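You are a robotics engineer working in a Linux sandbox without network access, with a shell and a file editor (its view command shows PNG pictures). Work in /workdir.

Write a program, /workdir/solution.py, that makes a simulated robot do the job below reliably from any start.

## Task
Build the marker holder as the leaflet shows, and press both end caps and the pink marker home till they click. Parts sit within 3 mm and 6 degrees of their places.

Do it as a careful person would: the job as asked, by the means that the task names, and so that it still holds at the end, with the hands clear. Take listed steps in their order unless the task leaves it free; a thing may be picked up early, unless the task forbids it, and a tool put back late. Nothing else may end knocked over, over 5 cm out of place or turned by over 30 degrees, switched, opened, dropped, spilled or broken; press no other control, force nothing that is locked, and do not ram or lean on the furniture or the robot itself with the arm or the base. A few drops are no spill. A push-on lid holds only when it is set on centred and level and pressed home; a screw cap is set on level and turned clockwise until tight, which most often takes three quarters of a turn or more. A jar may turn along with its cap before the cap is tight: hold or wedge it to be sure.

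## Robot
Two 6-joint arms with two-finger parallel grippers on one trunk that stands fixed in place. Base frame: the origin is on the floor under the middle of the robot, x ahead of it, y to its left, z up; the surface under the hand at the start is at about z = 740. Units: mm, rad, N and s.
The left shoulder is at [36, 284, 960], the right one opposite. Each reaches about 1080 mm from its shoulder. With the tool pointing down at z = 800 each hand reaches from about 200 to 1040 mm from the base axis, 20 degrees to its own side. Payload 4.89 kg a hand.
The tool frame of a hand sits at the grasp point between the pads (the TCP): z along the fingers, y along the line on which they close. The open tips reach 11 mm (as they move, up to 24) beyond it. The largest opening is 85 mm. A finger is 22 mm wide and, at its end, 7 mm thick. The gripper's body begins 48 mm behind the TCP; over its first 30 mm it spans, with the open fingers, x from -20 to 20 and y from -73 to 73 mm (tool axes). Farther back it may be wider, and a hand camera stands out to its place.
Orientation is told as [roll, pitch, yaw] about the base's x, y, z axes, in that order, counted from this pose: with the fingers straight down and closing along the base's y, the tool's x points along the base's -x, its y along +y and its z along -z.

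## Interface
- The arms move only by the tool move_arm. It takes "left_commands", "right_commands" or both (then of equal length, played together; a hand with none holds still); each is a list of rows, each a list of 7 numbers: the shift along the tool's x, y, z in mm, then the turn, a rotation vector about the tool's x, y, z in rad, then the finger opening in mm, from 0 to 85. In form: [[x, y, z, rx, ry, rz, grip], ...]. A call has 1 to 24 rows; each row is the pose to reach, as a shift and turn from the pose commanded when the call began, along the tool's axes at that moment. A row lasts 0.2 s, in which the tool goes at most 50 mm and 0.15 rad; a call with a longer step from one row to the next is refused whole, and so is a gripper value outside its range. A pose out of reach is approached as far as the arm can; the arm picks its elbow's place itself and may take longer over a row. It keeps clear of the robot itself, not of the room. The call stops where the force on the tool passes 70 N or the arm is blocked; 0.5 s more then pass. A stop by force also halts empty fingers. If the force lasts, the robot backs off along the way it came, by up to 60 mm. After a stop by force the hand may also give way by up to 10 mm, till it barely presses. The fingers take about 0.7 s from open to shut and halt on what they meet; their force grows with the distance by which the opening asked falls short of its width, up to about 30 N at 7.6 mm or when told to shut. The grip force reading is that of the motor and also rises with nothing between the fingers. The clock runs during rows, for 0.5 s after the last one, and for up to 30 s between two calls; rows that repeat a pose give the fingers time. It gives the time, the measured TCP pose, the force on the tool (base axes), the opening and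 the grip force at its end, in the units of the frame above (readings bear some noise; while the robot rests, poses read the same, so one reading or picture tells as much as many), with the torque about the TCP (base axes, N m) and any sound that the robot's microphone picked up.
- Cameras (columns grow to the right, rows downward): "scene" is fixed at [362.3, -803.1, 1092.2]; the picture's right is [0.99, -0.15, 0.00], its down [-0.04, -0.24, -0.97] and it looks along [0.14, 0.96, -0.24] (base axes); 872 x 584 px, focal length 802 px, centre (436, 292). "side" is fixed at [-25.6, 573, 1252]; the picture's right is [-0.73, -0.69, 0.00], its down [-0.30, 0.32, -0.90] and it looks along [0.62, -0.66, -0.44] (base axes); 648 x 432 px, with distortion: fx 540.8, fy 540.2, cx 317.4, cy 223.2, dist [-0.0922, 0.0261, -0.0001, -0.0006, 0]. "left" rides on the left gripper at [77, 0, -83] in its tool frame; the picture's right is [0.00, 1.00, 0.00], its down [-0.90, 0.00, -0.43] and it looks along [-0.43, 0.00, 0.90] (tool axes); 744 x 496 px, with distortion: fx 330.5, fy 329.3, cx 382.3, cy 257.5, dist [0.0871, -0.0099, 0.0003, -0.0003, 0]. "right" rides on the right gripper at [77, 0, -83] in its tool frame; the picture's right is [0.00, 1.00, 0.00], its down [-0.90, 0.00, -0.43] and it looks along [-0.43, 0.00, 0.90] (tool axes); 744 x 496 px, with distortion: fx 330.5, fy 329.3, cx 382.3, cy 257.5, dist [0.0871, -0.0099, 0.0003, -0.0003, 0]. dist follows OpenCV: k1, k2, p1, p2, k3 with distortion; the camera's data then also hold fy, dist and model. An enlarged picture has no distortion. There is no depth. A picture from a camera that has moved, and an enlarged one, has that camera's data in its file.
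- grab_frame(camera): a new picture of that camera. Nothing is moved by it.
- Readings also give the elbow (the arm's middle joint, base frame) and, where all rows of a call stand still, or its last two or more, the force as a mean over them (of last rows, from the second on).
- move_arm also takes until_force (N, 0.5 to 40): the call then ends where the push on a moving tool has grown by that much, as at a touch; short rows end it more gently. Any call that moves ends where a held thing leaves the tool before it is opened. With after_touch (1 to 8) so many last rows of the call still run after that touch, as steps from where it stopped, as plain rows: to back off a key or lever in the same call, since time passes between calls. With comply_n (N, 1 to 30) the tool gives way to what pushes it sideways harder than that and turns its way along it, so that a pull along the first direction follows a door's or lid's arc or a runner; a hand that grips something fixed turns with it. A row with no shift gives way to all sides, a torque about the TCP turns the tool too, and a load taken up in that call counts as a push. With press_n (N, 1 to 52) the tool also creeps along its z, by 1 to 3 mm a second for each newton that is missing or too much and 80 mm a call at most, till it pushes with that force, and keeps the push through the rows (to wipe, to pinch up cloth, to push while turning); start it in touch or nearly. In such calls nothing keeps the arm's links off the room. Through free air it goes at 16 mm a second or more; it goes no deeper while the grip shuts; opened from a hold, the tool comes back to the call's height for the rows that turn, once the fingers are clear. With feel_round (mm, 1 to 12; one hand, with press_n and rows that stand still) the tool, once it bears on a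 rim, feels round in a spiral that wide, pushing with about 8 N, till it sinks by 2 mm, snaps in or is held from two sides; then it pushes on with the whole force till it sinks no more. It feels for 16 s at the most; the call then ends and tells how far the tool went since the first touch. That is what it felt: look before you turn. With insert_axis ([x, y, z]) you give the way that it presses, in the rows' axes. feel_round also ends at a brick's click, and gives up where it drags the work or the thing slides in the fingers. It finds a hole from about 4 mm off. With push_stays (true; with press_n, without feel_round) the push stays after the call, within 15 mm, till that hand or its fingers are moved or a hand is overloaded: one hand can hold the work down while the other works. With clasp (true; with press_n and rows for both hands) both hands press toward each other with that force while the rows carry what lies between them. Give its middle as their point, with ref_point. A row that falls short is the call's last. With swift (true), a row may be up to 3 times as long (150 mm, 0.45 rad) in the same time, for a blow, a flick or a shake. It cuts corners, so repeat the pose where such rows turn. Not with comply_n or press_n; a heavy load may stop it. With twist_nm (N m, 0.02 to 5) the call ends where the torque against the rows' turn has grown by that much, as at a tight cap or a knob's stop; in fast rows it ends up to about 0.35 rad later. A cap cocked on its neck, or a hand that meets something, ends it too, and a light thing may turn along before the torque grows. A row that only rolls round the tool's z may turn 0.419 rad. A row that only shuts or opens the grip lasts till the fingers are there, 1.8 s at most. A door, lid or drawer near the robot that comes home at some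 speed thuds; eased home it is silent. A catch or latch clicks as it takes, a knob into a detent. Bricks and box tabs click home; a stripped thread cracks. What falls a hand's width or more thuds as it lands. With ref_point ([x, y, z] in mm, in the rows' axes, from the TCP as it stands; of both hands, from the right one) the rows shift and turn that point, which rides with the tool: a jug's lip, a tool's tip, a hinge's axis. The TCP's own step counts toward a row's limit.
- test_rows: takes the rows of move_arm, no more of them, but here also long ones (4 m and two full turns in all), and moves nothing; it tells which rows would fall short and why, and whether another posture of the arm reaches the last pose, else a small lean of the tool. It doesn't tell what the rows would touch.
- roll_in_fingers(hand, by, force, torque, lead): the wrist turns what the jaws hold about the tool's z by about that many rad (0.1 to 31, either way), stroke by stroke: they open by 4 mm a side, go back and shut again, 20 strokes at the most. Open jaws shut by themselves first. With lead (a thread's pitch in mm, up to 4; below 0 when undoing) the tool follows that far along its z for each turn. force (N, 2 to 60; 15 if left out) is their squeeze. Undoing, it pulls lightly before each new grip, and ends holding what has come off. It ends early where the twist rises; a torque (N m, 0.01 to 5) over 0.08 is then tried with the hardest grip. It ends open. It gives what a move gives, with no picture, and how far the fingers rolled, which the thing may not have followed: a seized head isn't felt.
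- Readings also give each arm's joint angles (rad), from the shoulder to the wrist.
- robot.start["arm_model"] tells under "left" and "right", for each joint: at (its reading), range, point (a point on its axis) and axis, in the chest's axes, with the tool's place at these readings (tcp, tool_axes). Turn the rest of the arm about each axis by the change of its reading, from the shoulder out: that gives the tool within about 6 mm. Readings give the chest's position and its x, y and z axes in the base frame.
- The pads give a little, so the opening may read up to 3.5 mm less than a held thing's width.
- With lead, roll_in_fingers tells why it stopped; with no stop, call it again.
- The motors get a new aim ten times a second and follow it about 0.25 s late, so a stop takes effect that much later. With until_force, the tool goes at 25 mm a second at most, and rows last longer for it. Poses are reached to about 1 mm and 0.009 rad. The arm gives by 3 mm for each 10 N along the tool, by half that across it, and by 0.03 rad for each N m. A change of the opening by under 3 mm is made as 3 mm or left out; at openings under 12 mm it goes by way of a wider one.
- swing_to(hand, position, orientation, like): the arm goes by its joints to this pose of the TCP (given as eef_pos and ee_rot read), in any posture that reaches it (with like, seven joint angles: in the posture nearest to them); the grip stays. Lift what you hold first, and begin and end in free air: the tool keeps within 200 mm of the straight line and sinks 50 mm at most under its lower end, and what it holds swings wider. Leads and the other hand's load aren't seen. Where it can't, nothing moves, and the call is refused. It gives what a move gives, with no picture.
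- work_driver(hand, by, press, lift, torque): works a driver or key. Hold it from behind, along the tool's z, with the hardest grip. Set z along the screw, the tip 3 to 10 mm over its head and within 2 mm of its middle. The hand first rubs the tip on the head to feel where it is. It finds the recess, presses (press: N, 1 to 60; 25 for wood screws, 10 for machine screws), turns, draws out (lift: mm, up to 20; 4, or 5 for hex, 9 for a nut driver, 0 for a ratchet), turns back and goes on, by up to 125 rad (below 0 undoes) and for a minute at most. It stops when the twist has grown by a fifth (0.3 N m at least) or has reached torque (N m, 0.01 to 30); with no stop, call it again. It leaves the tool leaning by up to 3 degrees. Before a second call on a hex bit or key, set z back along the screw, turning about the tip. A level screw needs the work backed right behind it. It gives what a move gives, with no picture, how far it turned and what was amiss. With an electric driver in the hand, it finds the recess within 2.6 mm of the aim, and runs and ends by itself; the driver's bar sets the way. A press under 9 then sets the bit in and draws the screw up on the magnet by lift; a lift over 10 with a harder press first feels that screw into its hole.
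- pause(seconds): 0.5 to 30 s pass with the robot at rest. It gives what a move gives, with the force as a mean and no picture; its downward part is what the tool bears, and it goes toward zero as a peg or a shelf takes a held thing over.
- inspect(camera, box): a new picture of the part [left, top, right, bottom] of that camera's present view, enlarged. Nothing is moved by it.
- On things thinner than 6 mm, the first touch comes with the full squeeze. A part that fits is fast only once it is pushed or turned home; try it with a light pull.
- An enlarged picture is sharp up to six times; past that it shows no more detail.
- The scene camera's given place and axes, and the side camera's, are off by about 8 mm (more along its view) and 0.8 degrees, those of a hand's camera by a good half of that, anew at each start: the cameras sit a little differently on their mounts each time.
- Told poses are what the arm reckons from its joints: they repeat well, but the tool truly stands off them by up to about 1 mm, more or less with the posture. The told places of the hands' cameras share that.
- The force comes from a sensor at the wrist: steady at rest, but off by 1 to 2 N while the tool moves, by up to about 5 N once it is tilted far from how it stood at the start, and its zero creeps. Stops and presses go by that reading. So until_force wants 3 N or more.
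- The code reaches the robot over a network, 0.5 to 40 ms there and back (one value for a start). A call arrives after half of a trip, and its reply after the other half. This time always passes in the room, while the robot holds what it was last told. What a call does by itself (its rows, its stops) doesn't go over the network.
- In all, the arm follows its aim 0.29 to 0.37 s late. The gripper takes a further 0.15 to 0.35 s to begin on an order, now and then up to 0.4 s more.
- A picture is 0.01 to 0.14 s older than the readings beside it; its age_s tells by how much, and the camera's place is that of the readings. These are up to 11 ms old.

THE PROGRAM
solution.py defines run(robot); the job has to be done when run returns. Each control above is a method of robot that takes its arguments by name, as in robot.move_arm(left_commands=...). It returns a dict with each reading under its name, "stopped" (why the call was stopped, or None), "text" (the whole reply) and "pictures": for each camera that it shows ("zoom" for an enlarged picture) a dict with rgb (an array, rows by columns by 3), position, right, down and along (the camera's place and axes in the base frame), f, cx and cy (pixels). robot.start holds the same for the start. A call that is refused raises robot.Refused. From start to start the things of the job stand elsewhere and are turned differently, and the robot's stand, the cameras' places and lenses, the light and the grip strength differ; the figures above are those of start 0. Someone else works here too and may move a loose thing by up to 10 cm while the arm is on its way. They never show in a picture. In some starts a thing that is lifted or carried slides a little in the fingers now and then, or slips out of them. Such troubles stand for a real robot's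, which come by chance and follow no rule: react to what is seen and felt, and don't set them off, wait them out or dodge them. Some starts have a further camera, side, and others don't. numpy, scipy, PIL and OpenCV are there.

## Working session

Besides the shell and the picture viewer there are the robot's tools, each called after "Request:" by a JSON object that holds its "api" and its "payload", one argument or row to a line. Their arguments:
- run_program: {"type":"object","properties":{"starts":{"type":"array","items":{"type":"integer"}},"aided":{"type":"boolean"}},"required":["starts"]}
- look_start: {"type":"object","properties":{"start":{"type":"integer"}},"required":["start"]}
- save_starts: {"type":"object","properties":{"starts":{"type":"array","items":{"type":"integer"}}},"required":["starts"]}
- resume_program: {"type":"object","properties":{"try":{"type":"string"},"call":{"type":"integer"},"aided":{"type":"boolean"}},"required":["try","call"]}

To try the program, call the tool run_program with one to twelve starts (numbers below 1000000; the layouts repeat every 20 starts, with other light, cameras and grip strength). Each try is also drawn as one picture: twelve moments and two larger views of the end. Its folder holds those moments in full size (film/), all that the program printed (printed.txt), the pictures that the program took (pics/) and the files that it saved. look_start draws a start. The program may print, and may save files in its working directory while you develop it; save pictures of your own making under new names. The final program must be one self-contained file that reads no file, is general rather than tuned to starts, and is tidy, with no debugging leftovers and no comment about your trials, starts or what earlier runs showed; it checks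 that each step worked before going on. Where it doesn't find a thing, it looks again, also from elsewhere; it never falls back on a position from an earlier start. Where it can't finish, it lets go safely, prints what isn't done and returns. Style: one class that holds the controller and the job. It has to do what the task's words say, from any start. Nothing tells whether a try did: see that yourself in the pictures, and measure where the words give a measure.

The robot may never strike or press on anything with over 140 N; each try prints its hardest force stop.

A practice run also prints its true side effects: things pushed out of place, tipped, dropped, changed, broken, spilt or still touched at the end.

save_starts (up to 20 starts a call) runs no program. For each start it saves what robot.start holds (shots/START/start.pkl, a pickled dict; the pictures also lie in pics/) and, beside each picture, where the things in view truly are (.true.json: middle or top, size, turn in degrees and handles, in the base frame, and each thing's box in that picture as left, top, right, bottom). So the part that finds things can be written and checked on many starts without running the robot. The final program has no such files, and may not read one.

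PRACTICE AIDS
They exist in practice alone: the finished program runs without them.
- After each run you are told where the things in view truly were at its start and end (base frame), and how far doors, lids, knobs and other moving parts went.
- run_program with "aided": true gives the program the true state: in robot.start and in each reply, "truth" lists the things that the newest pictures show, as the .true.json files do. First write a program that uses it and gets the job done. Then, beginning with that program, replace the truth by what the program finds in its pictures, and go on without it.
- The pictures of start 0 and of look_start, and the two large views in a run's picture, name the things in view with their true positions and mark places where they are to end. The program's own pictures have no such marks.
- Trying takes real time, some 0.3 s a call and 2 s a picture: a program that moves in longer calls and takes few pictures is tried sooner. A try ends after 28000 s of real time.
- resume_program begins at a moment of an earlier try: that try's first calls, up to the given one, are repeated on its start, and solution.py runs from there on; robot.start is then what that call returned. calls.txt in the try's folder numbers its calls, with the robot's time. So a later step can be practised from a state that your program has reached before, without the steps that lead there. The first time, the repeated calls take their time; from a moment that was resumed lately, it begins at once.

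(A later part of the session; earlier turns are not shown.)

Request:
{"api": "run_program", "payload": {
  "starts": [120,121,122,123,124,126],
  "aided": true
}}

```text
start 120: the program ran to its end; ended at 968 s after 1058 calls; force stops 0; side effects: pn bridge was dropped, not set down; picture: runs/020_start120/film.png
truly, at the start (base frame, mm): holder base middle [550.0, -17.0, 806.0], turned 113.0 degrees; coil spring middle [454.0, 73.0, 758.0], turned 29.0 degrees; coil spring middle [390.0, 106.0, 758.0], turned 61.0 degrees; blue carriage middle [489.0, 246.0, 752.0], turned -96.0 degrees; red bridge middle [603.0, -181.0, 745.0], turned -6.0 degrees; end cap middle [370.0, 62.0, 747.0], turned -17.0 degrees; end cap middle [569.0, -120.0, 747.0], turned 96.0 degrees; pink marker middle [590.0, 113.0, 808.0], turned -103.0 degrees; peg board middle [601.0, 161.0, 757.0], turned -103.0 degrees; sensor amplifier middle [598.0, -335.0, 748.0], turned -10.0 degrees; brown mailer left inner wall middle [444.0, -358.0, 741.0], turned to -0.0 degrees (shut 90.0, open 0.0); brown mailer left wall top middle [444.0, -389.0, 741.0], turned to -0.0 degrees (shut 90.0, open 0.0); holder leaflet middle [821.0, 51.0, 873.0], turned -81.0 degrees; brown mailer left back ear middle [517.0, -432.0, 741.0], turned to 0.0 degrees (shut 90.0, open 0.0); brown mailer left lid wing middle [593.0, -436.0, 741.0], turned to 0.0 degrees (shut 90.0, open 0.0); brown mailer left outer wall middle [444.0, -420.0, 741.0], turned to -0.0 degrees (shut 90.0, open 0.0)
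truly, at the end (base frame, mm): holder base middle [550.0, -17.0, 806.0], turned 113.0 degrees; coil spring middle [454.0, 73.0, 758.0], turned 29.0 degrees; coil spring middle [390.0, 106.0, 758.0], turned 61.0 degrees; blue carriage middle [489.0, 246.0, 752.0], turned -96.0 degrees; red bridge middle [380.0, -82.0, 745.0], turned -180.0 degrees; end cap middle [558.0, 88.0, 747.0], turned -133.0 degrees; end cap middle [500.0, -201.0, 747.0], turned -69.0 degrees; pink marker middle [640.0, -161.0, 799.0], turned -170.0 degrees; brown mailer front wall middle [369.0, -530.0, 741.0], turned to 0.0 degrees (shut 90.0, open 0.0); pinion middle [448.0, 560.0, 755.0], turned -90.0 degrees; brown mailer middle [444.0, -530.0, 741.0], turned -90.0 degrees; brown mailer left front ear middle [371.0, -432.0, 741.0], turned to -0.0 degrees (shut 90.0, open 0.0); brown mailer right front ear middle [371.0, -628.0, 741.0], turned to -0.0 degrees (shut 90.0, open 0.0); brown mailer left outer wall middle [444.0, -420.0, 741.0], turned to -0.0 degrees (shut 90.0, open 0.0); brown mailer right outer wall middle [444.0, -640.0, 741.0], turned to -0.0 degrees (shut 90.0, open 0.0); brown mailer back wall middle [519.0, -530.0, 741.0], turned to -0.0 degrees (shut 90.0, open 0.0)
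truly, parts that move: brown mailer left inner wall turns from 90 (shut) to 0 (open) degrees: -0 at the start, -0 to -0 on the way, -0 at the end; brown mailer left wall top turns from 90 (shut) to 0 (open) degrees: -0 at the start, -0 to -0 on the way, -0 at the end; brown mailer left back ear turns from 90 (shut) to 0 (open) degrees: 0 at the start, 0 to 0 on the way, 0 at the end; brown mailer left lid wing turns from 90 (shut) to 0 (open) degrees: 0 at the start, 0 to 0 on the way, 0 at the end; brown mailer left outer wall turns from 90 (shut) to 0 (open) degrees: -0 at the start, -0 to -0 on the way, -0 at the end; brown mailer right outer wall turns from 90 (shut) to 0 (open) degrees: -0 at the start, -0 to -0 on the way, -0 at the end; brown mailer back wall turns from 90 (shut) to 0 (open) degrees: -0 at the start, -0 to -0 on the way, -0 at the end; brown mailer right back ear turns from 90 (shut) to 0 (open) degrees: 0 at the start, 0 to 0 on the way, 0 at the end

start 121: the program ran to its end; ended at 706 s after 832 calls; force stops 0; side effects: pn bridge was dropped, not set down; picture: runs/020_start121/film.png
truly, at the start (base frame, mm): holder base middle [482.0, -158.0, 806.0], turned -38.0 degrees; coil spring middle [524.0, 27.0, 758.0], turned 90.0 degrees; coil spring middle [533.0, 165.0, 758.0], turned 11.0 degrees; blue carriage middle [287.0, -22.0, 752.0], turned 106.0 degrees; red bridge middle [356.0, -242.0, 745.0], turned 83.0 degrees; end cap middle [393.0, -334.0, 747.0], turned 73.0 degrees; end cap middle [307.0, -311.0, 747.0], turned -172.0 degrees; pink marker middle [443.0, -9.0, 808.0], turned -99.0 degrees; sensor amplifier middle [498.0, -485.0, 748.0], turned -10.0 degrees; holder leaflet middle [700.0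, -155.0, 873.0], turned -85.0 degrees; brown mailer left inner wall middle [344.0, -508.0, 741.0], turned to -0.0 degrees (shut 90.0, open 0.0); brown mailer left back ear middle [417.0, -582.0, 741.0], turned to 0.0 degrees (shut 90.0, open 0.0); brown mailer left lid wing middle [494.0, -586.0, 741.0], turned to 0.0 degrees (shut 90.0, open 0.0); brown mailer left wall top middle [344.0, -539.0, 741.0], turned to -0.0 degrees (shut 90.0, open 0.0); brown mailer left outer wall middle [344.0, -570.0, 741.0], turned to -0.0 degrees (shut 90.0, open 0.0); peg board middle [451.0, 39.0, 757.0], turned -99.0 degrees
truly, at the end (base frame, mm): holder base middle [482.0, -158.0, 806.0], turned -38.0 degrees; coil spring middle [524.0, 27.0, 758.0], turned 90.0 degrees; coil spring middle [533.0, 165.0, 758.0], turned 11.0 degrees; blue carriage middle [287.0, -22.0, 752.0], turned 106.0 degrees; red bridge middle [299.0, -160.0, 745.0], turned 0.0 degrees; end cap middle [490.0, -166.0, 781.0], turned 71.0 degrees; end cap middle [379.0, -279.0, 747.0], turned -127.0 degrees; pink marker middle [358.0, -18.0, 799.0], turned -164.0 degrees; gripper body middle [437.0, 550.0, 770.0], turned -90.0 degrees; brown mailer left inner wall middle [344.0, -508.0, 741.0], turned to -0.0 degrees (shut 90.0, open 0.0); brown mailer left wall top middle [344.0, -539.0, 741.0], turned to -0.0 degrees (shut 90.0, open 0.0); brown mailer left outer wall middle [344.0, -570.0, 741.0], turned to -0.0 degrees (shut 90.0, open 0.0); brown mailer left back ear middle [417.0, -582.0, 741.0], turned to 0.0 degrees (shut 90.0, open 0.0); pinion middle [348.0, 410.0, 755.0], turned -90.0 degrees; sensor amplifier middle [498.0, -485.0, 748.0], turned -10.0 degrees; brown mailer left front ear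 middle [271.0, -582.0, 741.0], turned to -0.0 degrees (shut 90.0, open 0.0)
truly, parts that move: brown mailer left inner wall turns from 90 (shut) to 0 (open) degrees: -0 at the start, -0 to -0 on the way, -0 at the end; brown mailer left back ear turns from 90 (shut) to 0 (open) degrees: 0 at the start, 0 to 0 on the way, 0 at the end; brown mailer left lid wing turns from 90 (shut) to 0 (open) degrees: 0 at the start, 0 to 0 on the way, 0 at the end; brown mailer left wall top turns from 90 (shut) to 0 (open) degrees: -0 at the start, -0 to -0 on the way, -0 at the end; brown mailer left outer wall turns from 90 (shut) to 0 (open) degrees: -0 at the start, -0 to -0 on the way, -0 at the end; brown mailer back wall turns from 90 (shut) to 0 (open) degrees: -0 at the start, -0 to -0 on the way, -0 at the end; brown mailer left front ear turns from 90 (shut) to 0 (open) degrees: -0 at the start, -0 to -0 on the way, -0 at the end; brown mailer lid turns from 90 (shut) to 0 (open) degrees: -0 at the start, -0 to -0 on the way, -0 at the end

start 122: the program ran to its end; ended at 610 s after 675 calls; force stops 0; side effects: pn bridge was dropped, not set down; picture: runs/020_start122/film.png
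truly, at the start (base frame, mm): holder base middle [515.0, 39.0, 806.0], turned -65.0 degrees; coil spring middle [352.0, -9.0, 758.0], turned -68.0 degrees; coil spring middle [477.0, 151.0, 758.0], turned 79.0 degrees; blue carriage middle [440.0, 224.0, 752.0], turned -16.0 degrees; red bridge middle [387.0, -110.0, 745.0], turned 177.0 degrees; end cap middle [483.0, -91.0, 747.0], turned 35.0 degrees; end cap middle [456.0, -196.0, 747.0], turned -163.0 degrees; pink marker middle [537.0, 221.0, 808.0], turned -124.0 degrees; peg board middle [564.0, 262.0, 757.0], turned -124.0 degrees; sensor amplifier middle [548.0, -335.0, 748.0], turned -10.0 degrees; scrap tray middle [518.0, 500.0, 754.0], turned -90.0 degrees; holder leaflet middle [724.0, -81.0, 873.0], turned -85.0 degrees; brown mailer left lid wing middle [543.0, -436.0, 741.0], turned to 0.0 degrees (shut 90.0, open 0.0); brown mailer left back ear middle [467.0, -432.0, 741.0], turned to 0.0 degrees (shut 90.0, open 0.0); mailer leaflet middle [797.0, -530.0, 873.0], turned -90.0 degrees; brown mailer left inner wall middle [394.0, -358.0, 741.0], turned to -0.0 degrees (shut 90.0, open 0.0)
truly, at the end (base frame, mm): holder base middle [515.0, 39.0, 806.0], turned -65.0 degrees; coil spring middle [336.0, -22.0, 746.0], turned -153.0 degrees; coil spring middle [477.0, 151.0, 758.0], turned 79.0 degrees; blue carriage middle [440.0, 224.0, 752.0], turned -16.0 degrees; red bridge middle [358.0, 24.0, 745.0], turned 179.0 degrees; end cap middle [401.0, -100.0, 747.0], turned -61.0 degrees; end cap middle [456.0, -196.0, 747.0], turned -163.0 degrees; pink marker middle [539.0, -100.0, 799.0], turned 78.0 degrees; brown mailer middle [394.0, -530.0, 741.0], turned -90.0 degrees; pinion middle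 [398.0, 560.0, 755.0], turned -90.0 degrees; brown mailer front wall middle [320.0, -530.0, 741.0], turned to 0.0 degrees (shut 90.0, open 0.0); brown mailer back wall middle [469.0, -530.0, 741.0], turned to -0.0 degrees (shut 90.0, open 0.0); brown mailer left outer wall middle [394.0, -420.0, 741.0], turned to -0.0 degrees (shut 90.0, open 0.0); brown mailer left front ear middle [321.0, -432.0, 741.0], turned to -0.0 degrees (shut 90.0, open 0.0); brown mailer right outer wall middle [394.0, -640.0, 741.0], turned to -0.0 degrees (shut 90.0, open 0.0); brown mailer right front ear middle [321.0, -628.0, 741.0], turned to -0.0 degrees (shut 90.0, open 0.0)
truly, parts that move: brown mailer left lid wing turns from 90 (shut) to 0 (open) degrees: 0 at the start, 0 to 0 on the way, 0 at the end; brown mailer left back ear turns from 90 (shut) to 0 (open) degrees: 0 at the start, 0 to 0 on the way, 0 at the end; brown mailer left inner wall turns from 90 (shut) to 0 (open) degrees: -0 at the start, -0 to -0 on the way, -0 at the end; brown mailer front wall turns from 90 (shut) to 0 (open) degrees: 0 at the start, 0 to 0 on the way, 0 at the end; brown mailer back wall turns from 90 (shut) to 0 (open) degrees: -0 at the start, -0 to -0 on the way, -0 at the end; brown mailer left outer wall turns from 90 (shut) to 0 (open) degrees: -0 at the start, -0 to -0 on the way, -0 at the end; brown mailer left front ear turns from 90 (shut) to 0 (open) degrees: -0 at the start, -0 to -0 on the way, -0 at the end; brown mailer right outer wall turns from 90 (shut) to 0 (open) degrees: -0 at the start, -0 to -0 on the way, -0 at the end

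start 123: the program ran to its end; ended at 876 s after 1013 calls; force stops 0; side effects: pn bridge was dropped, not set down; picture: runs/020_start123/film.png
truly, at the start (base frame, mm): holder base middle [590.0, -213.0, 806.0], turned 39.0 degrees; coil spring middle [635.0, 11.0, 758.0], turned -147.0 degrees; coil spring middle [759.0, 169.0, 767.0], turned -126.0 degrees; blue carriage middle [621.0, 207.0, 752.0], turned 141.0 degrees; red bridge middle [645.0, -43.0, 745.0], turned 169.0 degrees; end cap middle [737.0, -112.0, 747.0], turned -59.0 degrees; end cap middle [722.0, -156.0, 747.0], turned 130.0 degrees; pink marker middle [713.0, 70.0, 808.0], turned -109.0 degrees; sensor amplifier middle [698.0, -385.0, 748.0], turned -10.0 degrees; brown mailer left inner wall middle [544.0, -408.0, 741.0], turned to -0.0 degrees (shut 90.0, open 0.0); brown mailer left wall top middle [544.0, -438.0, 741.0], turned to -0.0 degrees (shut 90.0, open 0.0); brown mailer left back ear middle [617.0, -482.0, 741.0], turned to 0.0 degrees (shut 90.0, open 0.0); brown mailer left outer wall middle [544.0, -470.0, 741.0], turned to -0.0 degrees (shut 90.0, open 0.0); brown mailer left lid wing middle [693.0, -486.0, 741.0], turned to 0.0 degrees (shut 90.0, open 0.0); peg board middle [730.0, 116.0, 757.0], turned -109.0 degrees; brown mailer left front ear middle [471.0, -482.0, 741.0], turned to -0.0 degrees (shut 90.0, open 0.0)
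truly, at the end (base frame, mm): holder base middle [590.0, -213.0, 806.0], turned 39.0 degrees; coil spring middle [635.0, 11.0, 758.0], turned -147.0 degrees; coil spring middle [759.0, 169.0, 767.0], turned -126.0 degrees; blue carriage middle [621.0, 207.0, 752.0], turned 141.0 degrees; red bridge middle [641.0, -79.0, 745.0], turned 178.0 degrees; end cap middle [620.0, 100.0, 747.0], turned -68.0 degrees; end cap middle [629.0, -219.0, 761.0], turned 77.0 degrees; pink marker middle [720.0, -160.0, 799.0], turned 11.0 degrees; brown mailer left front ear middle [471.0, -482.0, 741.0], turned to -0.0 degrees (shut 90.0, open 0.0); brown mailer front wall middle [470.0, -580.0, 741.0], turned to 0.0 degrees (shut 90.0, open 0.0); pinion middle [548.0, 510.0, 755.0], turned -90.0 degrees; brown mailer left outer wall middle [544.0, -470.0, 741.0], turned to -0.0 degrees (shut 90.0, open 0.0); brown mailer middle [544.0, -580.0, 741.0], turned -90.0 degrees; brown mailer left wall top middle [544.0, -438.0, 741.0], turned to -0.0 degrees (shut 90.0, open 0.0); brown mailer right front ear middle [471.0, -678.0, 741.0], turned to -0.0 degrees (shut 90.0, open 0.0); brown mailer left inner wall middle [544.0, -408.0, 741.0], turned to -0.0 degrees (shut 90.0, open 0.0)
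truly, parts that move: brown mailer left inner wall turns from 90 (shut) to 0 (open) degrees: -0 at the start, -0 to -0 on the way, -0 at the end; brown mailer left wall top turns from 90 (shut) to 0 (open) degrees: -0 at the start, -0 to -0 on the way, -0 at the end; brown mailer left back ear turns from 90 (shut) to 0 (open) degrees: 0 at the start, 0 to 0 on the way, 0 at the end; brown mailer left outer wall turns from 90 (shut) to 0 (open) degrees: -0 at the start, -0 to -0 on the way, -0 at the end; brown mailer left lid wing turns from 90 (shut) to 0 (open) degrees: 0 at the start, 0 to 0 on the way, 0 at the end; brown mailer left front ear turns from 90 (shut) to 0 (open) degrees: -0 at the start, -0 to -0 on the way, -0 at the end; brown mailer front wall turns from 90 (shut) to 0 (open) degrees: 0 at the start, 0 to 0 on the way, 0 at the end; brown mailer right front ear turns from 90 (shut) to 0 (open) degrees: -0 at the start, -0 to -0 on the way, -0 at the end

start 124: the program ran to its end; ended at 480 s after 736 calls; force stops 0; side effects: pn bridge on the floor; pn bridge was dropped, not set down; picture: runs/020_start124/film.png
truly, at the start (base frame, mm): holder base middle [755.0, 116.0, 806.0], turned -84.0 degrees; coil spring middle [935.0, -99.0, 758.0], turned -85.0 degrees; coil spring middle [818.0, 224.0, 758.0], turned 101.0 degrees; blue carriage middle [755.0, -45.0, 752.0], turned -159.0 degrees; red bridge middle [863.0, -138.0, 745.0], turned -33.0 degrees; end cap middle [921.0, 221.0, 747.0], turned 70.0 degrees; end cap middle [896.0, -225.0, 747.0], turned -62.0 degrees; pink marker middle [868.0, 148.0, 808.0], turned -90.0 degrees; pinion middle [748.0, 510.0, 755.0], turned -90.0 degrees; brown mailer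 left inner wall middle [744.0, -408.0, 741.0], turned to -0.0 degrees (shut 90.0, open 0.0); brown mailer left front ear middle [671.0, -482.0, 741.0], turned to -0.0 degrees (shut 90.0, open 0.0); brown mailer left wall top middle [744.0, -439.0, 741.0], turned to -0.0 degrees (shut 90.0, open 0.0); scrap tray middle [868.0, 450.0, 754.0], turned -90.0 degrees; brown mailer left outer wall middle [744.0, -470.0, 741.0], turned to -0.0 degrees (shut 90.0, open 0.0); peg board middle [868.0, 197.0, 757.0], turned -90.0 degrees; brown mailer left back ear middle [817.0, -482.0, 741.0], turned to 0.0 degrees (shut 90.0, open 0.0)
truly, at the end (base frame, mm): holder base middle [755.0, 116.0, 806.0], turned -84.0 degrees; coil spring middle [935.0, -99.0, 758.0], turned -85.0 degrees; coil spring middle [796.0, 264.0, 746.0], turned 30.0 degrees; blue carriage middle [785.0, -47.0, 752.0], turned -160.0 degrees; end cap middle [813.0, 234.0, 747.0], turned -31.0 degrees; end cap middle [896.0, -225.0, 747.0], turned -62.0 degrees; pink marker middle [868.0, 148.0, 808.0], turned -90.0 degrees; peg board middle [868.0, 197.0, 757.0], turned -90.0 degrees; scrap tray middle [868.0, 450.0, 754.0], turned -90.0 degrees; pinion middle [748.0, 510.0, 755.0], turned -90.0 degrees; holder leaflet middle [1123.0, 86.0, 873.0], turned -87.0 degrees; gripper body middle [837.0, 650.0, 770.0], turned -90.0 degrees
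truly, parts that move: brown mailer left inner wall turns from 90 (shut) to 0 (open) degrees: -0 at the start, -0 to -0 on the way, -0 at the end; brown mailer left front ear turns from 90 (shut) to 0 (open) degrees: -0 at the start, -0 to -0 on the way, -0 at the end; brown mailer left wall top turns from 90 (shut) to 0 (open) degrees: -0 at the start, -0 to -0 on the way, -0 at the end; brown mailer left outer wall turns from 90 (shut) to 0 (open) degrees: -0 at the start, -0 to -0 on the way, -0 at the end; brown mailer left back ear turns from 90 (shut) to 0 (open) degrees: 0 at the start, 0 to 0 on the way, 0 at the end; brown mailer front wall turns from 90 (shut) to 0 (open) degrees: 0 at the start, 0 to 0 on the way, 0 at the end; brown mailer left lid wing turns from 90 (shut) to 0 (open) degrees: 0 at the start, 0 to 0 on the way, 0 at the end; brown mailer back wall turns from 90 (shut) to 0 (open) degrees: -0 at the start, -0 to -0 on the way, -0 at the end

start 126: the program ran to its end; ended at 1980 s after 1936 calls; force stops 0; side effects: none; picture: runs/020_start126/film.png
truly, at the start (base frame, mm): holder base middle [336.0, -82.0, 806.0], turned 25.0 degrees; coil spring middle [484.0, 21.0, 758.0], turned 95.0 degrees; coil spring middle [538.0, 80.0, 758.0], turned 120.0 degrees; blue carriage middle [312.0, 183.0, 752.0], turned -23.0 degrees; red bridge middle [471.0, -28.0, 745.0], turned -16.0 degrees; end cap middle [572.0, 139.0, 747.0], turned -6.0 degrees; end cap middle [462.0, -176.0, 747.0], turned 1.0 degrees; pink marker middle [413.0, 94.0, 808.0], turned -121.0 degrees; mailer leaflet middle [747.0, -580.0, 873.0], turned -90.0 degrees; holder leaflet middle [722.0, 37.0, 873.0], turned -82.0 degrees;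 sensor amplifier middle [498.0, -385.0, 748.0], turned -10.0 degrees; brown mailer left lid wing middle [493.0, -486.0, 741.0], turned to 0.0 degrees (shut 90.0, open 0.0); brown mailer tuck flap middle [564.0, -580.0, 741.0], turned to -0.0 degrees (shut 90.0, open 0.0); brown mailer lid middle [493.0, -580.0, 741.0], turned to -0.0 degrees (shut 90.0, open 0.0); peg board middle [439.0, 136.0, 757.0], turned -121.0 degrees; brown mailer left back ear middle [417.0, -482.0, 741.0], turned to 0.0 degrees (shut 90.0, open 0.0)
truly, at the end (base frame, mm): holder base middle [282.0, -145.0, 806.0], turned 25.0 degrees; coil spring middle [484.0, 21.0, 758.0], turned 95.0 degrees; coil spring middle [538.0, 80.0, 758.0], turned 120.0 degrees; blue carriage middle [312.0, 183.0, 752.0], turned -23.0 degrees; red bridge middle [401.0, -41.0, 745.0], turned 0.0 degrees; end cap middle [572.0, 139.0, 747.0], turned -6.0 degrees; end cap middle [521.0, -119.0, 747.0], turned 93.0 degrees; pink marker middle [300.0, 20.0, 748.0], turned -87.0 degrees; pinion middle [348.0, 510.0, 755.0], turned -90.0 degrees; brown mailer left back ear middle [417.0, -482.0, 741.0], turned to 0.0 degrees (shut 90.0, open 0.0); brown mailer left outer wall middle [344.0, -470.0, 741.0], turned to -0.0 degrees (shut 90.0, open 0.0); brown mailer middle [344.0, -580.0, 741.0], turned -90.0 degrees; brown mailer back wall middle [419.0, -580.0, 741.0], turned to -0.0 degrees (shut 90.0, open 0.0); brown mailer left wall top middle [344.0, -439.0, 741.0], turned to -0.0 degrees (shut 90.0, open 0.0); scrap tray middle [468.0, 450.0, 754.0], turned -90.0 degrees; gripper body middle [437.0, 650.0, 770.0], turned -90.0 degrees
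truly, parts that move: brown mailer left lid wing turns from 90 (shut) to 0 (open) degrees: 0 at the start, 0 to 0 on the way, 0 at the end; brown mailer tuck flap turns from 90 (shut) to 0 (open) degrees: -0 at the start, -0 to -0 on the way, -0 at the end; brown mailer lid turns from 90 (shut) to 0 (open) degrees: -0 at the start, -0 to -0 on the way, -0 at the end; brown mailer left back ear turns from 90 (shut) to 0 (open) degrees: 0 at the start, 0 to 0 on the way, 0 at the end; brown mailer left outer wall turns from 90 (shut) to 0 (open) degrees: -0 at the start, -0 to -0 on the way, -0 at the end; brown mailer back wall turns from 90 (shut) to 0 (open) degrees: -0 at the start, -0 to -0 on the way, -0 at the end; brown mailer left wall top turns from 90 (shut) to 0 (open) degrees: -0 at the start, -0 to -0 on the way, -0 at the end; brown mailer left front ear turns from 90 (shut) to 0 (open) degrees: -0 at the start, -0 to -0 on the way, -0 at the end
```

```bash
cd /workdir; cat > dl.sh <<'EOF'
# dl.sh RUN start [head] : digest of a drop test
grep -E "FAIL|truth|RECOVERED|GAVE|rearrange|put down|drag|patch|stopped" runs/$1_start$2/log.txt | grep -v -E "DROP|changed by as much" | sed 's/has slipped out of the fingers/SLIP/; s/is not where it was/GONE/; s/base \[[^|]*|//; s/| base .*//; s/dark True//; s/TRUE-mine/T-m/; s/  */ /g' | cut -c1-140 | head -${3:-60}
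EOF
for s in 120 121 122; do echo == $s; sh dl.sh 020 $s; done
```

```text
== 120
82 FAIL the bridge SLIP [579.43 -98.16 923.15] 
85 truth bridge [560 -124 745] yaw -79 tilt 0 
100 patch [557.63 -121.98 748.39] T-m [0. -1. -0.] tilt 0 #43
121 FAIL the bridge SLIP [562.82 -94.22 922.39] 
124 truth bridge [565 -100 745] yaw 172 tilt 0 
136 patch [560.1 -98.16 750.77] T-m [0. -1. 0.] tilt 0 #52
136 drag bridge left [569.84 -100.79 775.31] -0.4 -0.25 [0. -50. 0.] 1.29 
147 dragged [-2.33 -48.41 -9.19] [0.2, 1.1, 0.1] 
148 truth bridge [565 -111 745] yaw 172 tilt 0 
158 patch [560.49 -109.17 750.13] T-m [0. -1. 0.] tilt 0 #57
172 RECOVERED bridge 
182 put down bridge [380. -79.98 739.9] [-0. -0. 1.] [-0.06 -0.02 -0.23] 
204 FAIL the cap SLIP [584.12 12.98 925.14] 
207 truth cap [558 88 747] yaw -133 tilt 180 | cap [403 -216 747] yaw 31 tilt 0 
231 patch None T-m [1. -1. -0.] tilt 180 #80
231 FAIL no hand can get at the cap [622.57 5.25 842.97] 
238 FAIL no hand can get at the cap [622.17 5.55 921.37] 
242 FAIL no hand can get at the cap [622.17 5.55 921.27] 
280 patch None T-m [1. -2. -1.] tilt 0 #96
298 FAIL the cap SLIP [562.33 -17.6 925.72] 
301 truth cap [558 88 747] yaw -133 tilt 180 | cap [511 -104 747] yaw -30 tilt 180 
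339 patch None T-m [0. -1. -1.] tilt 180 #121
339 rearrange cap left 0.52 0.66 -0.91 0.16 
362 put down cap [506.38 -197.04 751.] [-0.92 -0.4 0.01] [-0.44 0.05 3.26] 
398 patch None T-m [2. 1. -4.] tilt 88 #139
398 rearrange cap left 0.4 0.66 -0.91 0.12 
420 put down cap [499.81 -199.96 743.7] [0. -0.01 1.] [-0.15 -0.11 3.45] 
457 patch None T-m [-2. -2. -4.] tilt 0 #159
468 RECOVERED cap 
476 put down cap [499.77 -200.34 739.77] [0. -0. 1.] [-0.23 -0.32 -0.44] 
511 patch [588.43 114.19 849.68] T-m [1. -1. 0.] tilt 0 #180
533 FAIL the marker SLIP [594.62 -15.85 1009.05] 
535 truth marker [618 -87 749] yaw -174 tilt 89 
553 patch [620.14 -125.72 752.82] T-m [0. -2. 1.] tilt 89 #194
563 rearrange marker right -1.49 -0.91 0.66 1.65 
616 put down marker [603.21 -180.5 737.15] [-0.01 0. 1.] [0. -0.48 -0.04] 
626 patch [599.59 -179.89 841.45] T-m [-3. 0. 3.] tilt 0 #208
644 FAIL the marker SLIP [596.95 -98.88 1009.86] 
646 truth marker [666 -156 749] yaw -70 tilt 89 
660 patch [704.27 -142.26 750.55] T-m [1. 1. 1.] tilt 89 #218
660 rearrange marker right 0.34 0 None 6.1 
688 put down marker [621.58 -120.21 747.03] [-0.03 -1. 0.] [-0.08 0.95 -2.18] 
699 patch [618.73 -218.35 751.36] T-m [-0. 0. 1.] tilt 89 #227
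699 rearrange marker right 1.55 0.66 -0.91 0.46 
732 put down marker [619.53 -179.88 739.81] [0. -0. 1.] [-0.54 -0.32 -0.17] 
742 patch [618.37 -179.77 840.95] T-m [-1. 0. 0.] tilt 0 #236
761 FAIL the marker SLIP [594.74 -17.55 1010.16] 
764 truth marker [720 -9 749] yaw -177 tilt 89 
780 patch [717.61 32.76 752.22] T-m [3. 0. -4.] tilt 89 #250
780 drag marker right [718.96 -3.51 780.99] -0.0 -0.0 [2.77 -49.92 -0.] 0.02 
794 dragged [2.84 -49.53 -0.99] [0.0, 1.2, 5.3] 
796 truth marker [722 -57 748] yaw -177 tilt 89 
806 patch [719.93 -15.76 752.11] T-m [-1. -1. 7.] tilt 89 #255
806 drag marker right [721.67 -57.8 782.15] -0.0 -0.0 [3.37 -49.87 -0.] 0.0 
819 dragged [3.51 -48.91 -2.64] [-0.4, 1.4, 6.4] 
821 truth marker [725 -106 748] yaw -177 tilt 89 
831 patch [723.1 -64.59 752.11] T-m [-1. -1. 8.] tilt 89 #260
831 drag marker right [724.47 -100.94 780.96] -0.0 -0.0 [2.88 -49.92 -0.] 0.0 
844 dragged [3.93 -49.29 -0.74] [-0.4, 1.4, 4.5] 
846 truth marker [728 -152 748] yaw -177 tilt 89 
== 121
107 stopped stopped in row 5 (right hand): the held thing left the tool; the commanded pose is now the [356.41 -242.24 805.31] 
107 FAIL the bridge SLIP [356.41 -242.24 805.31] 
110 truth bridge [358 -242 745] yaw 79 tilt 0 
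126 patch [357.8 -240.95 747.01] T-m [-0. -0. -0.] tilt 0 #47
146 FAIL the bridge SLIP [453.55 -207.16 923.56] 
149 truth bridge [435 -210 751] yaw -23 tilt 31 
160 patch [431.75 -208.91 756.29] T-m [2. 8. -3.] tilt 31 #57
160 drag bridge right [414.72 -201.08 773.54] 0.4 -0.0 [-19.13 -46.19 0.] 1.07 
171 dragged [-18.49 -46.32 -2.99] [0.3, 0.6, 0.8] 
173 truth bridge [431 -222 745] yaw -24 tilt 0 
182 patch [427.93 -220.54 750.48] T-m [-1. -0. -0.] tilt 0 #63
182 drag bridge right [431.88 -221.61 773.51] 0.8 -0.0 [-19.13 -46.19 0.] 0.41 
194 dragged [-18.9 -46.17 -2.94] [0.6, 0.5, 0.8] 
196 truth bridge [428 -235 745] yaw -24 tilt 0 
206 patch [424.73 -232.96 749.87] T-m [-1. -1. -0.] tilt 0 #69
222 FAIL the bridge SLIP [516.23 -182.23 924.48] 
225 truth bridge [483 -257 745] yaw 40 tilt 180 
237 patch [480.21 -259.64 751.63] T-m [-1. -0. -0.] tilt 180 #78
250 RECOVERED bridge 
260 put down bridge [300.1 -159.44 739.95] [-0. -0. 1.] [-0.06 0.53 -0.13] 
271 patch None T-m [-1. 0. -1.] tilt 0 #87
290 FAIL the cap SLIP [450.21 -236.09 924.2] 
292 truth cap [427 -279 747] yaw 85 tilt 0 | cap [307 -311 747] yaw -172 tilt 0 
303 patch None T-m [-1. -1. -1.] tilt 0 #98
319 FAIL the cap SLIP [505.12 -138.79 924.63] 
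321 truth cap [490 -166 781] yaw 71 tilt 0 | cap [307 -311 747] yaw -172 tilt 0 
358 patch None T-m [-1. -0. -1.] tilt 0 #118
379 RECOVERED cap 
388 put down cap [380.3 -280.5 740.45] [0. 0. 1.] [0.3 -0.49 0.25] 
423 patch [442.45 -10.86 850.89] T-m [-1. -1. -0.] tilt 0 #136
444 FAIL the marker SLIP [486.91 -84.44 1009.] 
447 truth marker [465 -48 799] yaw -109 tilt 0 
485 patch [465.34 -49.7 841.23] T-m [-0. 2. 0.] tilt 0 #158
505 FAIL the marker SLIP [496.54 -103.9 1009.22] 
508 truth marker [386 -54 749] yaw -89 tilt 89 
542 patch [346.21 -56.31 751.06] T-m [4. 1. 1.] tilt 89 #177
542 rearrange marker left 0.01 0.66 -0.91 0.75 
570 put down marker [362.68 -20.27 741.94] [-0. 0. 1.] [0.77 -0.28 1.5] 
605 patch [353.1 -20.5 841.65] T-m [-9. 1. -2.] tilt 0 #197
626 FAIL the marker SLIP [485.18 -124.05 1008.97] 
629 truth marker [473 -114 813] yaw -104 tilt 0 
666 patch [472.94 -115.91 856.02] T-m [-1. 2. 1.] tilt 0 #215
686 RECOVERED marker 
696 put down marker [359.28 -19.68 739.76] [0. -0. 1.] [-0.34 -0.01 0.03] 
== 122
75 FAIL the fingers did not close on the bridge [387.61 -112.24 767.02] 
129 FAIL the bridge SLIP [436.81 -73.68 922.5] 
132 truth bridge [410 -96 745] yaw 160 tilt 0 
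145 patch [406.43 -93.65 749.47] T-m [-0. -1. 0.] tilt 0 #47
162 FAIL the bridge SLIP [519.28 -13.82 922.33] 
164 truth bridge [501 -45 745] yaw -149 tilt 0 
184 patch [496.77 -46.62 749.54] T-m [0. -1. 0.] tilt 0 #68
198 RECOVERED bridge 
203 put down bridge [360.5 0.25 775.38] [-0. 0. 1.] [0.41 0.27 35.35] 
213 patch None T-m [-0. -1. -0.] tilt 0 #77
229 FAIL the cap SLIP [523.9 8.31 923.5] 
232 truth cap [504 -38 747] yaw 26 tilt 0 | cap [456 -196 747] yaw -163 tilt 0 
243 patch None T-m [-0. -1. -0.] tilt 0 #88
261 FAIL the cap SLIP [471.72 -40.95 925.38] 
263 truth cap [485 -38 747] yaw 0 tilt 0 | cap [456 -196 747] yaw -163 tilt 0 
277 patch None T-m [-0. -0. -0.] tilt 0 #100
290 RECOVERED cap 
300 put down cap [400.43 -99.75 739.25] [0. -0. 1.] [0.43 0.23 -0.94] 
311 patch [535.8 221.56 849.72] T-m [-0. 1. 0.] tilt 0 #109
333 FAIL the marker SLIP [558.17 61.67 1007.96] 
336 truth marker [551 115 799] yaw -124 tilt 0 
348 patch [549.88 115.05 841.37] T-m [0. -0. 0.] tilt 0 #119
367 FAIL the marker SLIP [560.8 39.03 1008.72] 
370 truth marker [608 136 749] yaw 132 tilt 89 
383 patch [639.99 163.83 747.3] T-m [-0. -1. 4.] tilt 89 #130
383 rearrange marker right 0.72 0 None 10.86 
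413 put down marker [562.13 -279.21 747.35] [-0.03 1. 0.] [0.31 -0.32 -1.52] 
425 patch None T-m [10. -1. 1.] tilt 89 #139
425 rearrange marker right -1.55 0.66 -0.91 0.47 
454 put down marker [559.5 -219.58 738.94] [0. 0. 1.] [-0.16 0.39 -0.62] 
465 patch [559.77 -220.12 840.9] T-m [0. -2. 1.] tilt 0 #148
483 FAIL the marker SLIP [560.45 -122.62 1008.37] 
486 truth marker [536 -119 749] yaw 19 tilt 89 
503 patch [522.13 -80.24 753.49] T-m [-0. -2. 9.] tilt 89 #165
503 rearrange marker right -1.24 0 None 6.37 
530 put down marker [599.13 -100.04 747.66] [-1. 0. -0.01] [0.04 0.06 -2.15] 
540 patch [498.43 -90.47 748.3] T-m [-0. 9. 1.] tilt 89 #174
540 rearrange marker right -0.01 0.66 -0.91 0.0 
566 put down marker [539.52 -101.05 744.07] [0. 0.01 1.] [-0.3 0.03 4.5] 
577 patch [538.88 -101.06 840.78] T-m [0. -2. -4.] tilt 0 #183
591 RECOVERED marker 
599 put down marker [539.75 -98.9 739.31] [0. -0.01 1.] [0.24 0.01 -0.39] 
```

```bash
cd /workdir; for s in 123 124 126; do echo == $s; sh dl.sh 020 $s 75; done
```

```text
== 123
88 FAIL the bridge SLIP [633.05 -130.08 922.86] 
90 truth bridge [641 -92 745] yaw -170 tilt 0 
104 patch [635.97 -91.34 749.46] T-m [0. -1. 0.] tilt 0 #45
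121 FAIL the bridge SLIP [630.33 -160.26 922.54] 
124 truth bridge [637 -157 745] yaw 161 tilt 0 
137 patch [632.92 -155.64 747.32] T-m [-0. -1. 0.] tilt 0 #56
137 drag bridge left [660.24 -157.63 775.27] -1.6 0.25 [-0. 50. 0.] 2.22 
150 dragged [0.95 48.07 -4.26] [1.8, -1.3, 4.6] 
152 truth bridge [638 -131 745] yaw 164 tilt 0 
166 patch [615.95 -128.45 760.55] T-m [-1. -1. 0.] tilt 0 #63
166 drag bridge left [615.95 -128.45 790.05] 0.8 -0.0 [-0. 50. 0.] 0.25 
175 dragged [-0.75 -0.97 -15.24] [0.5, -0.1, 0.2] 
177 truth bridge [638 -131 745] yaw 164 tilt 0 
188 patch [634.76 -128.27 748.31] T-m [-0. -1. 0.] tilt 0 #69
231 RECOVERED bridge 
240 put down bridge [640.28 -80.51 739.56] [0. -0. 1.] [0.28 -0.55 -0.53] 
251 patch None T-m [0. -2. -0.] tilt 0 #83
268 FAIL the cap SLIP [611.09 -231.89 924.1] 
271 truth cap [737 -112 747] yaw -59 tilt 0 | cap [631 -220 761] yaw 78 tilt 0 
304 patch None T-m [-0. -1. -0.] tilt 0 #104
320 FAIL the cap SLIP [690.45 -158.08 923.73] 
322 truth cap [724 -126 747] yaw -68 tilt 0 | cap [631 -220 761] yaw 78 tilt 0 
358 patch None T-m [0. 1. -0.] tilt 0 #127
370 RECOVERED cap 
380 put down cap [620.4 99.94 739.75] [-0. 0.01 1.] [0.29 0.04 -0.49] 
419 patch [712.24 69.58 849.92] T-m [-5. 1. 9.] tilt 0 #150
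441 FAIL the marker SLIP [634.86 -213.14 1007.67] 
444 truth marker [783 -263 749] yaw -9 tilt 89 
480 patch [775.42 -302.42 751.85] T-m [2. -0. -1.] tilt 89 #173
480 drag marker right [782.37 -262.63 782.02] -0.0 -0.0 [-8.23 -49.3 0.] 0.16 
494 dragged [-7.74 -49.3 -1.68] [0.5, 2.1, 4.7] 
495 truth marker [773 -312 748] yaw -9 tilt 89 
532 patch [766.02 -351.21 750.91] T-m [-1. 1. 8.] tilt 89 #190
532 rearrange marker right 1.41 0.66 -0.91 0.42 
566 put down marker [720.58 -160.07 744.] [-0.01 -0. 1.] [0.16 -0.22 4.36] 
606 patch [719.92 -161.47 840.47] T-m [1. -1. -4.] tilt 0 #212
624 FAIL the marker SLIP [656.01 -200.38 1008.84] 
626 truth marker [703 -173 799] yaw -118 tilt 0 
663 patch [701.34 -172.63 840.68] T-m [1. -1. 0.] tilt 0 #235
681 FAIL the marker SLIP [669.36 -192.11 1008.87] 
684 truth marker [633 -112 749] yaw 97 tilt 89 
723 patch [592.02 -117.45 750.09] T-m [0. 0. -2.] tilt 89 #260
723 drag marker right [591.94 -117.03 780.49] -0.4 -0.0 [-49.55 -6.65 0.] 1.15 
740 dragged [-48.89 -6.65 0.66] [2.0, 0.5, 5.1] 
742 truth marker [583 -119 748] yaw 97 tilt 89 
776 patch [541.97 -123.52 748.63] T-m [-0. -0. 0.] tilt 89 #278
776 rearrange marker right 0.13 0.66 -0.91 0.6 
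804 put down marker [720.77 -159.72 744.24] [-0.01 -0. 1.] [0.43 -0.09 4.69] 
843 patch [719.3 -160.51 840.89] T-m [1. -0. -4.] tilt 0 #299
857 RECOVERED marker 
865 put down marker [720.18 -160.01 738.97] [-0. 0. 1.] [0.01 -0.04 -0.75] 
== 124
118 FAIL the bridge SLIP [745.39 -96.91 924.34] 
120 truth bridge [782 -109 745] yaw -7 tilt 0 
133 patch [778.29 -109.06 751.07] T-m [-1. 0. -0.] tilt 0 #55
151 FAIL the bridge SLIP [769.4 -3.24 923.42] 
153 truth bridge [773 -32 769] yaw -39 tilt 0 
167 patch [767.81 -32.54 772.32] T-m [3. 7. 15.] tilt 0 #65
167 drag bridge right [767.81 -32.54 801.82] -0.0 -0.0 [50. 0. 0.] 0.57 
178 dragged [49.65 0.28 -3.67] [-2.0, 0.4, 5.2] 
180 truth bridge [802 -31 769] yaw -41 tilt 0 
189 patch [797.47 -30.97 773.45] T-m [-8. -2. 24.] tilt 0 #71
189 drag bridge right [797.47 -30.97 802.95] -0.4 -0.0 [-19.13 46.19 0.] 0.41 
200 dragged [-18.34 46.07 -22.24] [0.3, -0.2, 0.3] 
202 truth bridge [800 -1 745] yaw -17 tilt 0 
212 patch [796.31 -1.36 750.41] T-m [-1. 1. -0.] tilt 0 #77
212 drag bridge right [775.73 -0.36 775.64] 1.2 0.25 [46.19 19.13 0.] 2.01 
225 dragged [46.38 18.75 0.37] [-0.4, -0.3, 3.2] 
227 truth bridge [814 5 745] yaw -17 tilt 0 
238 patch [809.92 5.61 751.36] T-m [-0. 0. -0.] tilt 0 #83
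238 drag bridge right [787.33 7.84 775.57] 0.8 0.25 [46.19 19.13 0.] 1.84 
250 dragged [46.01 18.8 0.36] [0.3, 0.1, 0.8] 
252 truth bridge [835 15 745] yaw -17 tilt 0 
271 patch [827.91 16.65 752.37] T-m [-0. -0. -0.] tilt 0 #89
284 RECOVERED bridge 
295 put down bridge [540.52 19.45 730.6] [0. 0. 1.] [0.62 -0.56 -9.64] 
319 FAIL the cap SLIP [798.32 144.88 925.22] 
321 truth cap [819 224 747] yaw 29 tilt 90 | cap [896 -225 747] yaw -62 tilt 0 
340 patch None T-m [2. 0. 0.] tilt 90 #106
340 drag cap left [817.69 224.19 777.49] -0.0 -0.0 [-24.3 43.7 0.] 1.32 
350 dragged [-23.72 43.37 -1.9] [1.3, -2.7, 4.4] 
352 truth cap [813 234 747] yaw -31 tilt 180 | cap [896 -225 747] yaw -62 tilt 0 
361 patch None T-m [1. -0. -1.] tilt 180 #112
361 rearrange cap left 0.0 0.66 -0.91 0.5 
369 FAIL the hand met something on its way to the cap [799.41 233.97 776.64] 
381 rearrange cap right 0.0 0.66 -0.91 2.9 
393 FAIL the hand met something on its way to the cap [802.59 234.25 775.15] 
399 FAIL there is no clear way for the right hand [802.79 234.35 921.55] 
403 FAIL there is no clear way for the right hand [802.79 234.45 921.55] 
408 FAIL there is no clear way for the right hand [802.79 234.45 921.55] 
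412 FAIL there is no clear way for the right hand [802.79 234.45 921.55] 
415 FAIL there is no clear way for the right hand [802.79 234.35 921.55] 
419 FAIL there is no clear way for the right hand [802.79 234.35 921.55] 
423 FAIL there is no clear way for the right hand [802.79 234.35 921.55] 
427 FAIL there is no clear way for the right hand [802.79 234.45 921.55] 
431 FAIL there is no clear way for the right hand [802.79 234.45 921.55] 
434 FAIL there is no clear way for the right hand [802.79 234.45 921.55] 
438 FAIL there is no clear way for the right hand [802.79 234.45 921.55] 
442 FAIL there is no clear way for the right hand [802.79 234.45 921.55] 
446 FAIL there is no clear way for the right hand [802.79 234.35 921.55] 
450 FAIL there is no clear way for the right hand [802.79 234.35 921.55] 
454 FAIL there is no clear way for the right hand [802.79 234.45 921.55] 
457 FAIL there is no clear way for the right hand [802.79 234.45 921.55] 
461 FAIL there is no clear way for the right hand [802.79 234.45 921.55] 
465 FAIL there is no clear way for the right hand [802.79 234.45 921.55] 
469 FAIL there is no clear way for the right hand [802.79 234.45 921.55] 
469 GAVE UP cap 
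473 FAIL there is no clear way for the right hand [802.79 234.45 921.55] 
476 FAIL there is no clear way for the right hand [802.79 234.45 921.55] 
480 FAIL there is no clear way for the right hand [802.79 234.45 921.55] 
== 126
79 FAIL the bridge SLIP [388.38 -57.55 922.9] 
82 truth bridge [397 -54 745] yaw -19 tilt 0 
99 patch [392.39 -52.1 749.66] T-m [0. -1. 0.] tilt 0 #38
99 drag bridge left [423.58 -64.79 775.26] -0.8 -0.25 [35.36 35.36 0.] 1.88 
111 dragged [35.37 35.71 0.69] [-1.1, 0.0, 4.8] 
113 truth bridge [420 -33 745] yaw -21 tilt 0 
124 patch [414.9 -31.26 749.08] T-m [1. -1. 0.] tilt 0 #45
141 FAIL the bridge SLIP [381.28 -57.02 923.04] 
144 truth bridge [383 -61 745] yaw 36 tilt 0 
163 patch [378.95 -60.62 746.86] T-m [0. -1. 0.] tilt 0 #58
163 FAIL no hand can get at the bridge [420.71 -59.93 852.82] 
170 FAIL no hand can get at the bridge [420.51 -60.03 921.52] 
175 FAIL no hand can get at the bridge [420.51 -59.93 921.42] 
188 patch [379.18 -60.87 745.91] T-m [0. -0. 0.] tilt 0 #63
188 FAIL no hand can get at the bridge [421.42 -60.06 853.52] 
196 FAIL no hand can get at the bridge [421.32 -59.96 921.72] 
200 FAIL no hand can get at the bridge [421.22 -59.96 921.62] 
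214 patch [379. -61.03 747.02] T-m [0. -0. 0.] tilt 0 #68
214 FAIL no hand can get at the bridge [420.96 -60.54 853.27] 
221 FAIL no hand can get at the bridge [420.86 -60.44 921.47] 
225 FAIL no hand can get at the bridge [420.86 -60.44 921.37] 
267 FAIL the holder GONE [299.16 -80.74 973.86] 
356 FAIL the bridge cannot be found [729.7 170.15 1059.91] 
370 patch [378.46 -62.2 749.89] T-m [0. -1. 0.] tilt 0 #117
384 RECOVERED bridge 
393 put down bridge [400.36 -40.15 739.8] [0. -0. 1.] [0.49 -0.17 -0.3] 
404 patch None T-m [1. -1. -0.] tilt 0 #126
427 FAIL the cap SLIP [381.55 -166.12 924.95] 
430 truth cap [572 139 747] yaw -6 tilt 0 | cap [643 -165 747] yaw -180 tilt 180 
444 patch None T-m [0. -1. -0.] tilt 180 #138
444 rearrange cap right 0.0 0.66 -0.91 3.94 
470 put down cap [466.95 -162.74 750.48] [-0.92 0.39 0.01] [0.14 0.32 2.76] 
481 patch None T-m [1. 2. -4.] tilt 88 #147
481 rearrange cap right -0.45 0 None 6.13 
501 put down cap [527.63 -120.55 747.37] [-1. -0.01 0.] [0.2 -0.62 -0.26] 
511 patch None T-m [1. 1. -0.] tilt 88 #156
516 rearrange cap left -0.01 0.66 -0.91 4.79 
544 put down cap [519.95 -120.02 744.26] [-0.01 0. 1.] [-0.17 0.05 4.] 
556 patch None T-m [-1. -5. -5.] tilt 0 #165
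580 FAIL the cap SLIP [409.38 -142.56 924.4] 
582 truth cap [572 139 747] yaw -6 tilt 0 | cap [454 -135 747] yaw 93 tilt 0 
593 patch None T-m [1. 0. -0.] tilt 0 #175
605 RECOVERED cap 
613 put down cap [520.51 -119.3 740.7] [0. -0.01 1.] [0.54 0.56 0.47] 
623 patch [411.81 93.76 850.6] T-m [0. -0. 0.] tilt 0 #184
647 FAIL the marker SLIP [369.74 -24.91 1009.42] 
650 truth marker [370 -31 758] yaw 162 tilt 88 
664 patch [355.52 -68.11 761.29] T-m [-1. 4. 10.] tilt 88 #196
664 rearrange marker right 1.21 0 None 11.21 
692 put down marker [359.76 19.7 749.87] [-1. 0.01 0.] [0.75 0.07 0.83] 
702 patch [260.25 19.6 750.65] T-m [0. -0. -2.] tilt 89 #205
711 rearrange marker right -0.01 0 None 6.0 
734 put down marker [359.18 19.55 748.56] [-1. 0. -0.] [0.09 -0.32 -0.86] 
743 patch [258.84 20. 750.89] T-m [-0. 0. -0.] tilt 89 #214
752 rearrange marker right -0.0 0 None 6.0 
774 put down marker [358.71 20.19 748.76] [-1. 0. -0.] [-0.38 0.39 -0.62] 
784 patch [258.93 20.49 750.27] T-m [0. 1. -1.] tilt 89 #223
793 rearrange marker right -0.0 0 None 6.0 
815 put down marker [359.11 20.18 748.64] [-1. -0. -0.] [0. 0.09 -0.81] 
825 patch [258.94 20.02 750.79] T-m [-0. -0. -0.] tilt 89 #232
834 rearrange marker right 0.01 0 None 6.0 
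856 put down marker [358.69 19.5 748.41] [-1. 0.01 0.] [-0.3 -0.1 -0.62] 
865 patch [258.49 20.25 750.62] T-m [0. 0. -1.] tilt 89 #241
874 rearrange marker right -0.0 0 None 6.0 
896 put down marker [359.28 19.87 748.42] [-1. 0.01 -0.] [0.17 0.17 -1.01] 
906 patch [258.32 20.68 750.77] T-m [-0. -0. -0.] tilt 89 #250
914 rearrange marker right -0.0 0 None 6.0 
937 put down marker [359.1 20.07 748.2] [-1. -0.01 0.] [0.08 -0.2 -1.14] 
946 patch [258.81 19.63 750.78] T-m [-0. 0. -0.] tilt 89 #259
955 rearrange marker right 0.0 0 None 6.0 
977 put down marker [359.5 19.13 748.61] [-1. 0.01 -0.01] [0.4 -0.14 -0.85] 
987 patch [260.02 20.35 750.34] T-m [0. 0. -0.] tilt 89 #268
995 rearrange marker right -0.01 0 None 6.0 
1018 put down marker [358.38 19.65 748.61] [-1. 0. -0.] [-0.7 -0.29 -0.95] 
1027 patch [258.35 19.48 750.57] T-m [1. 0. -0.] tilt 89 #277
```

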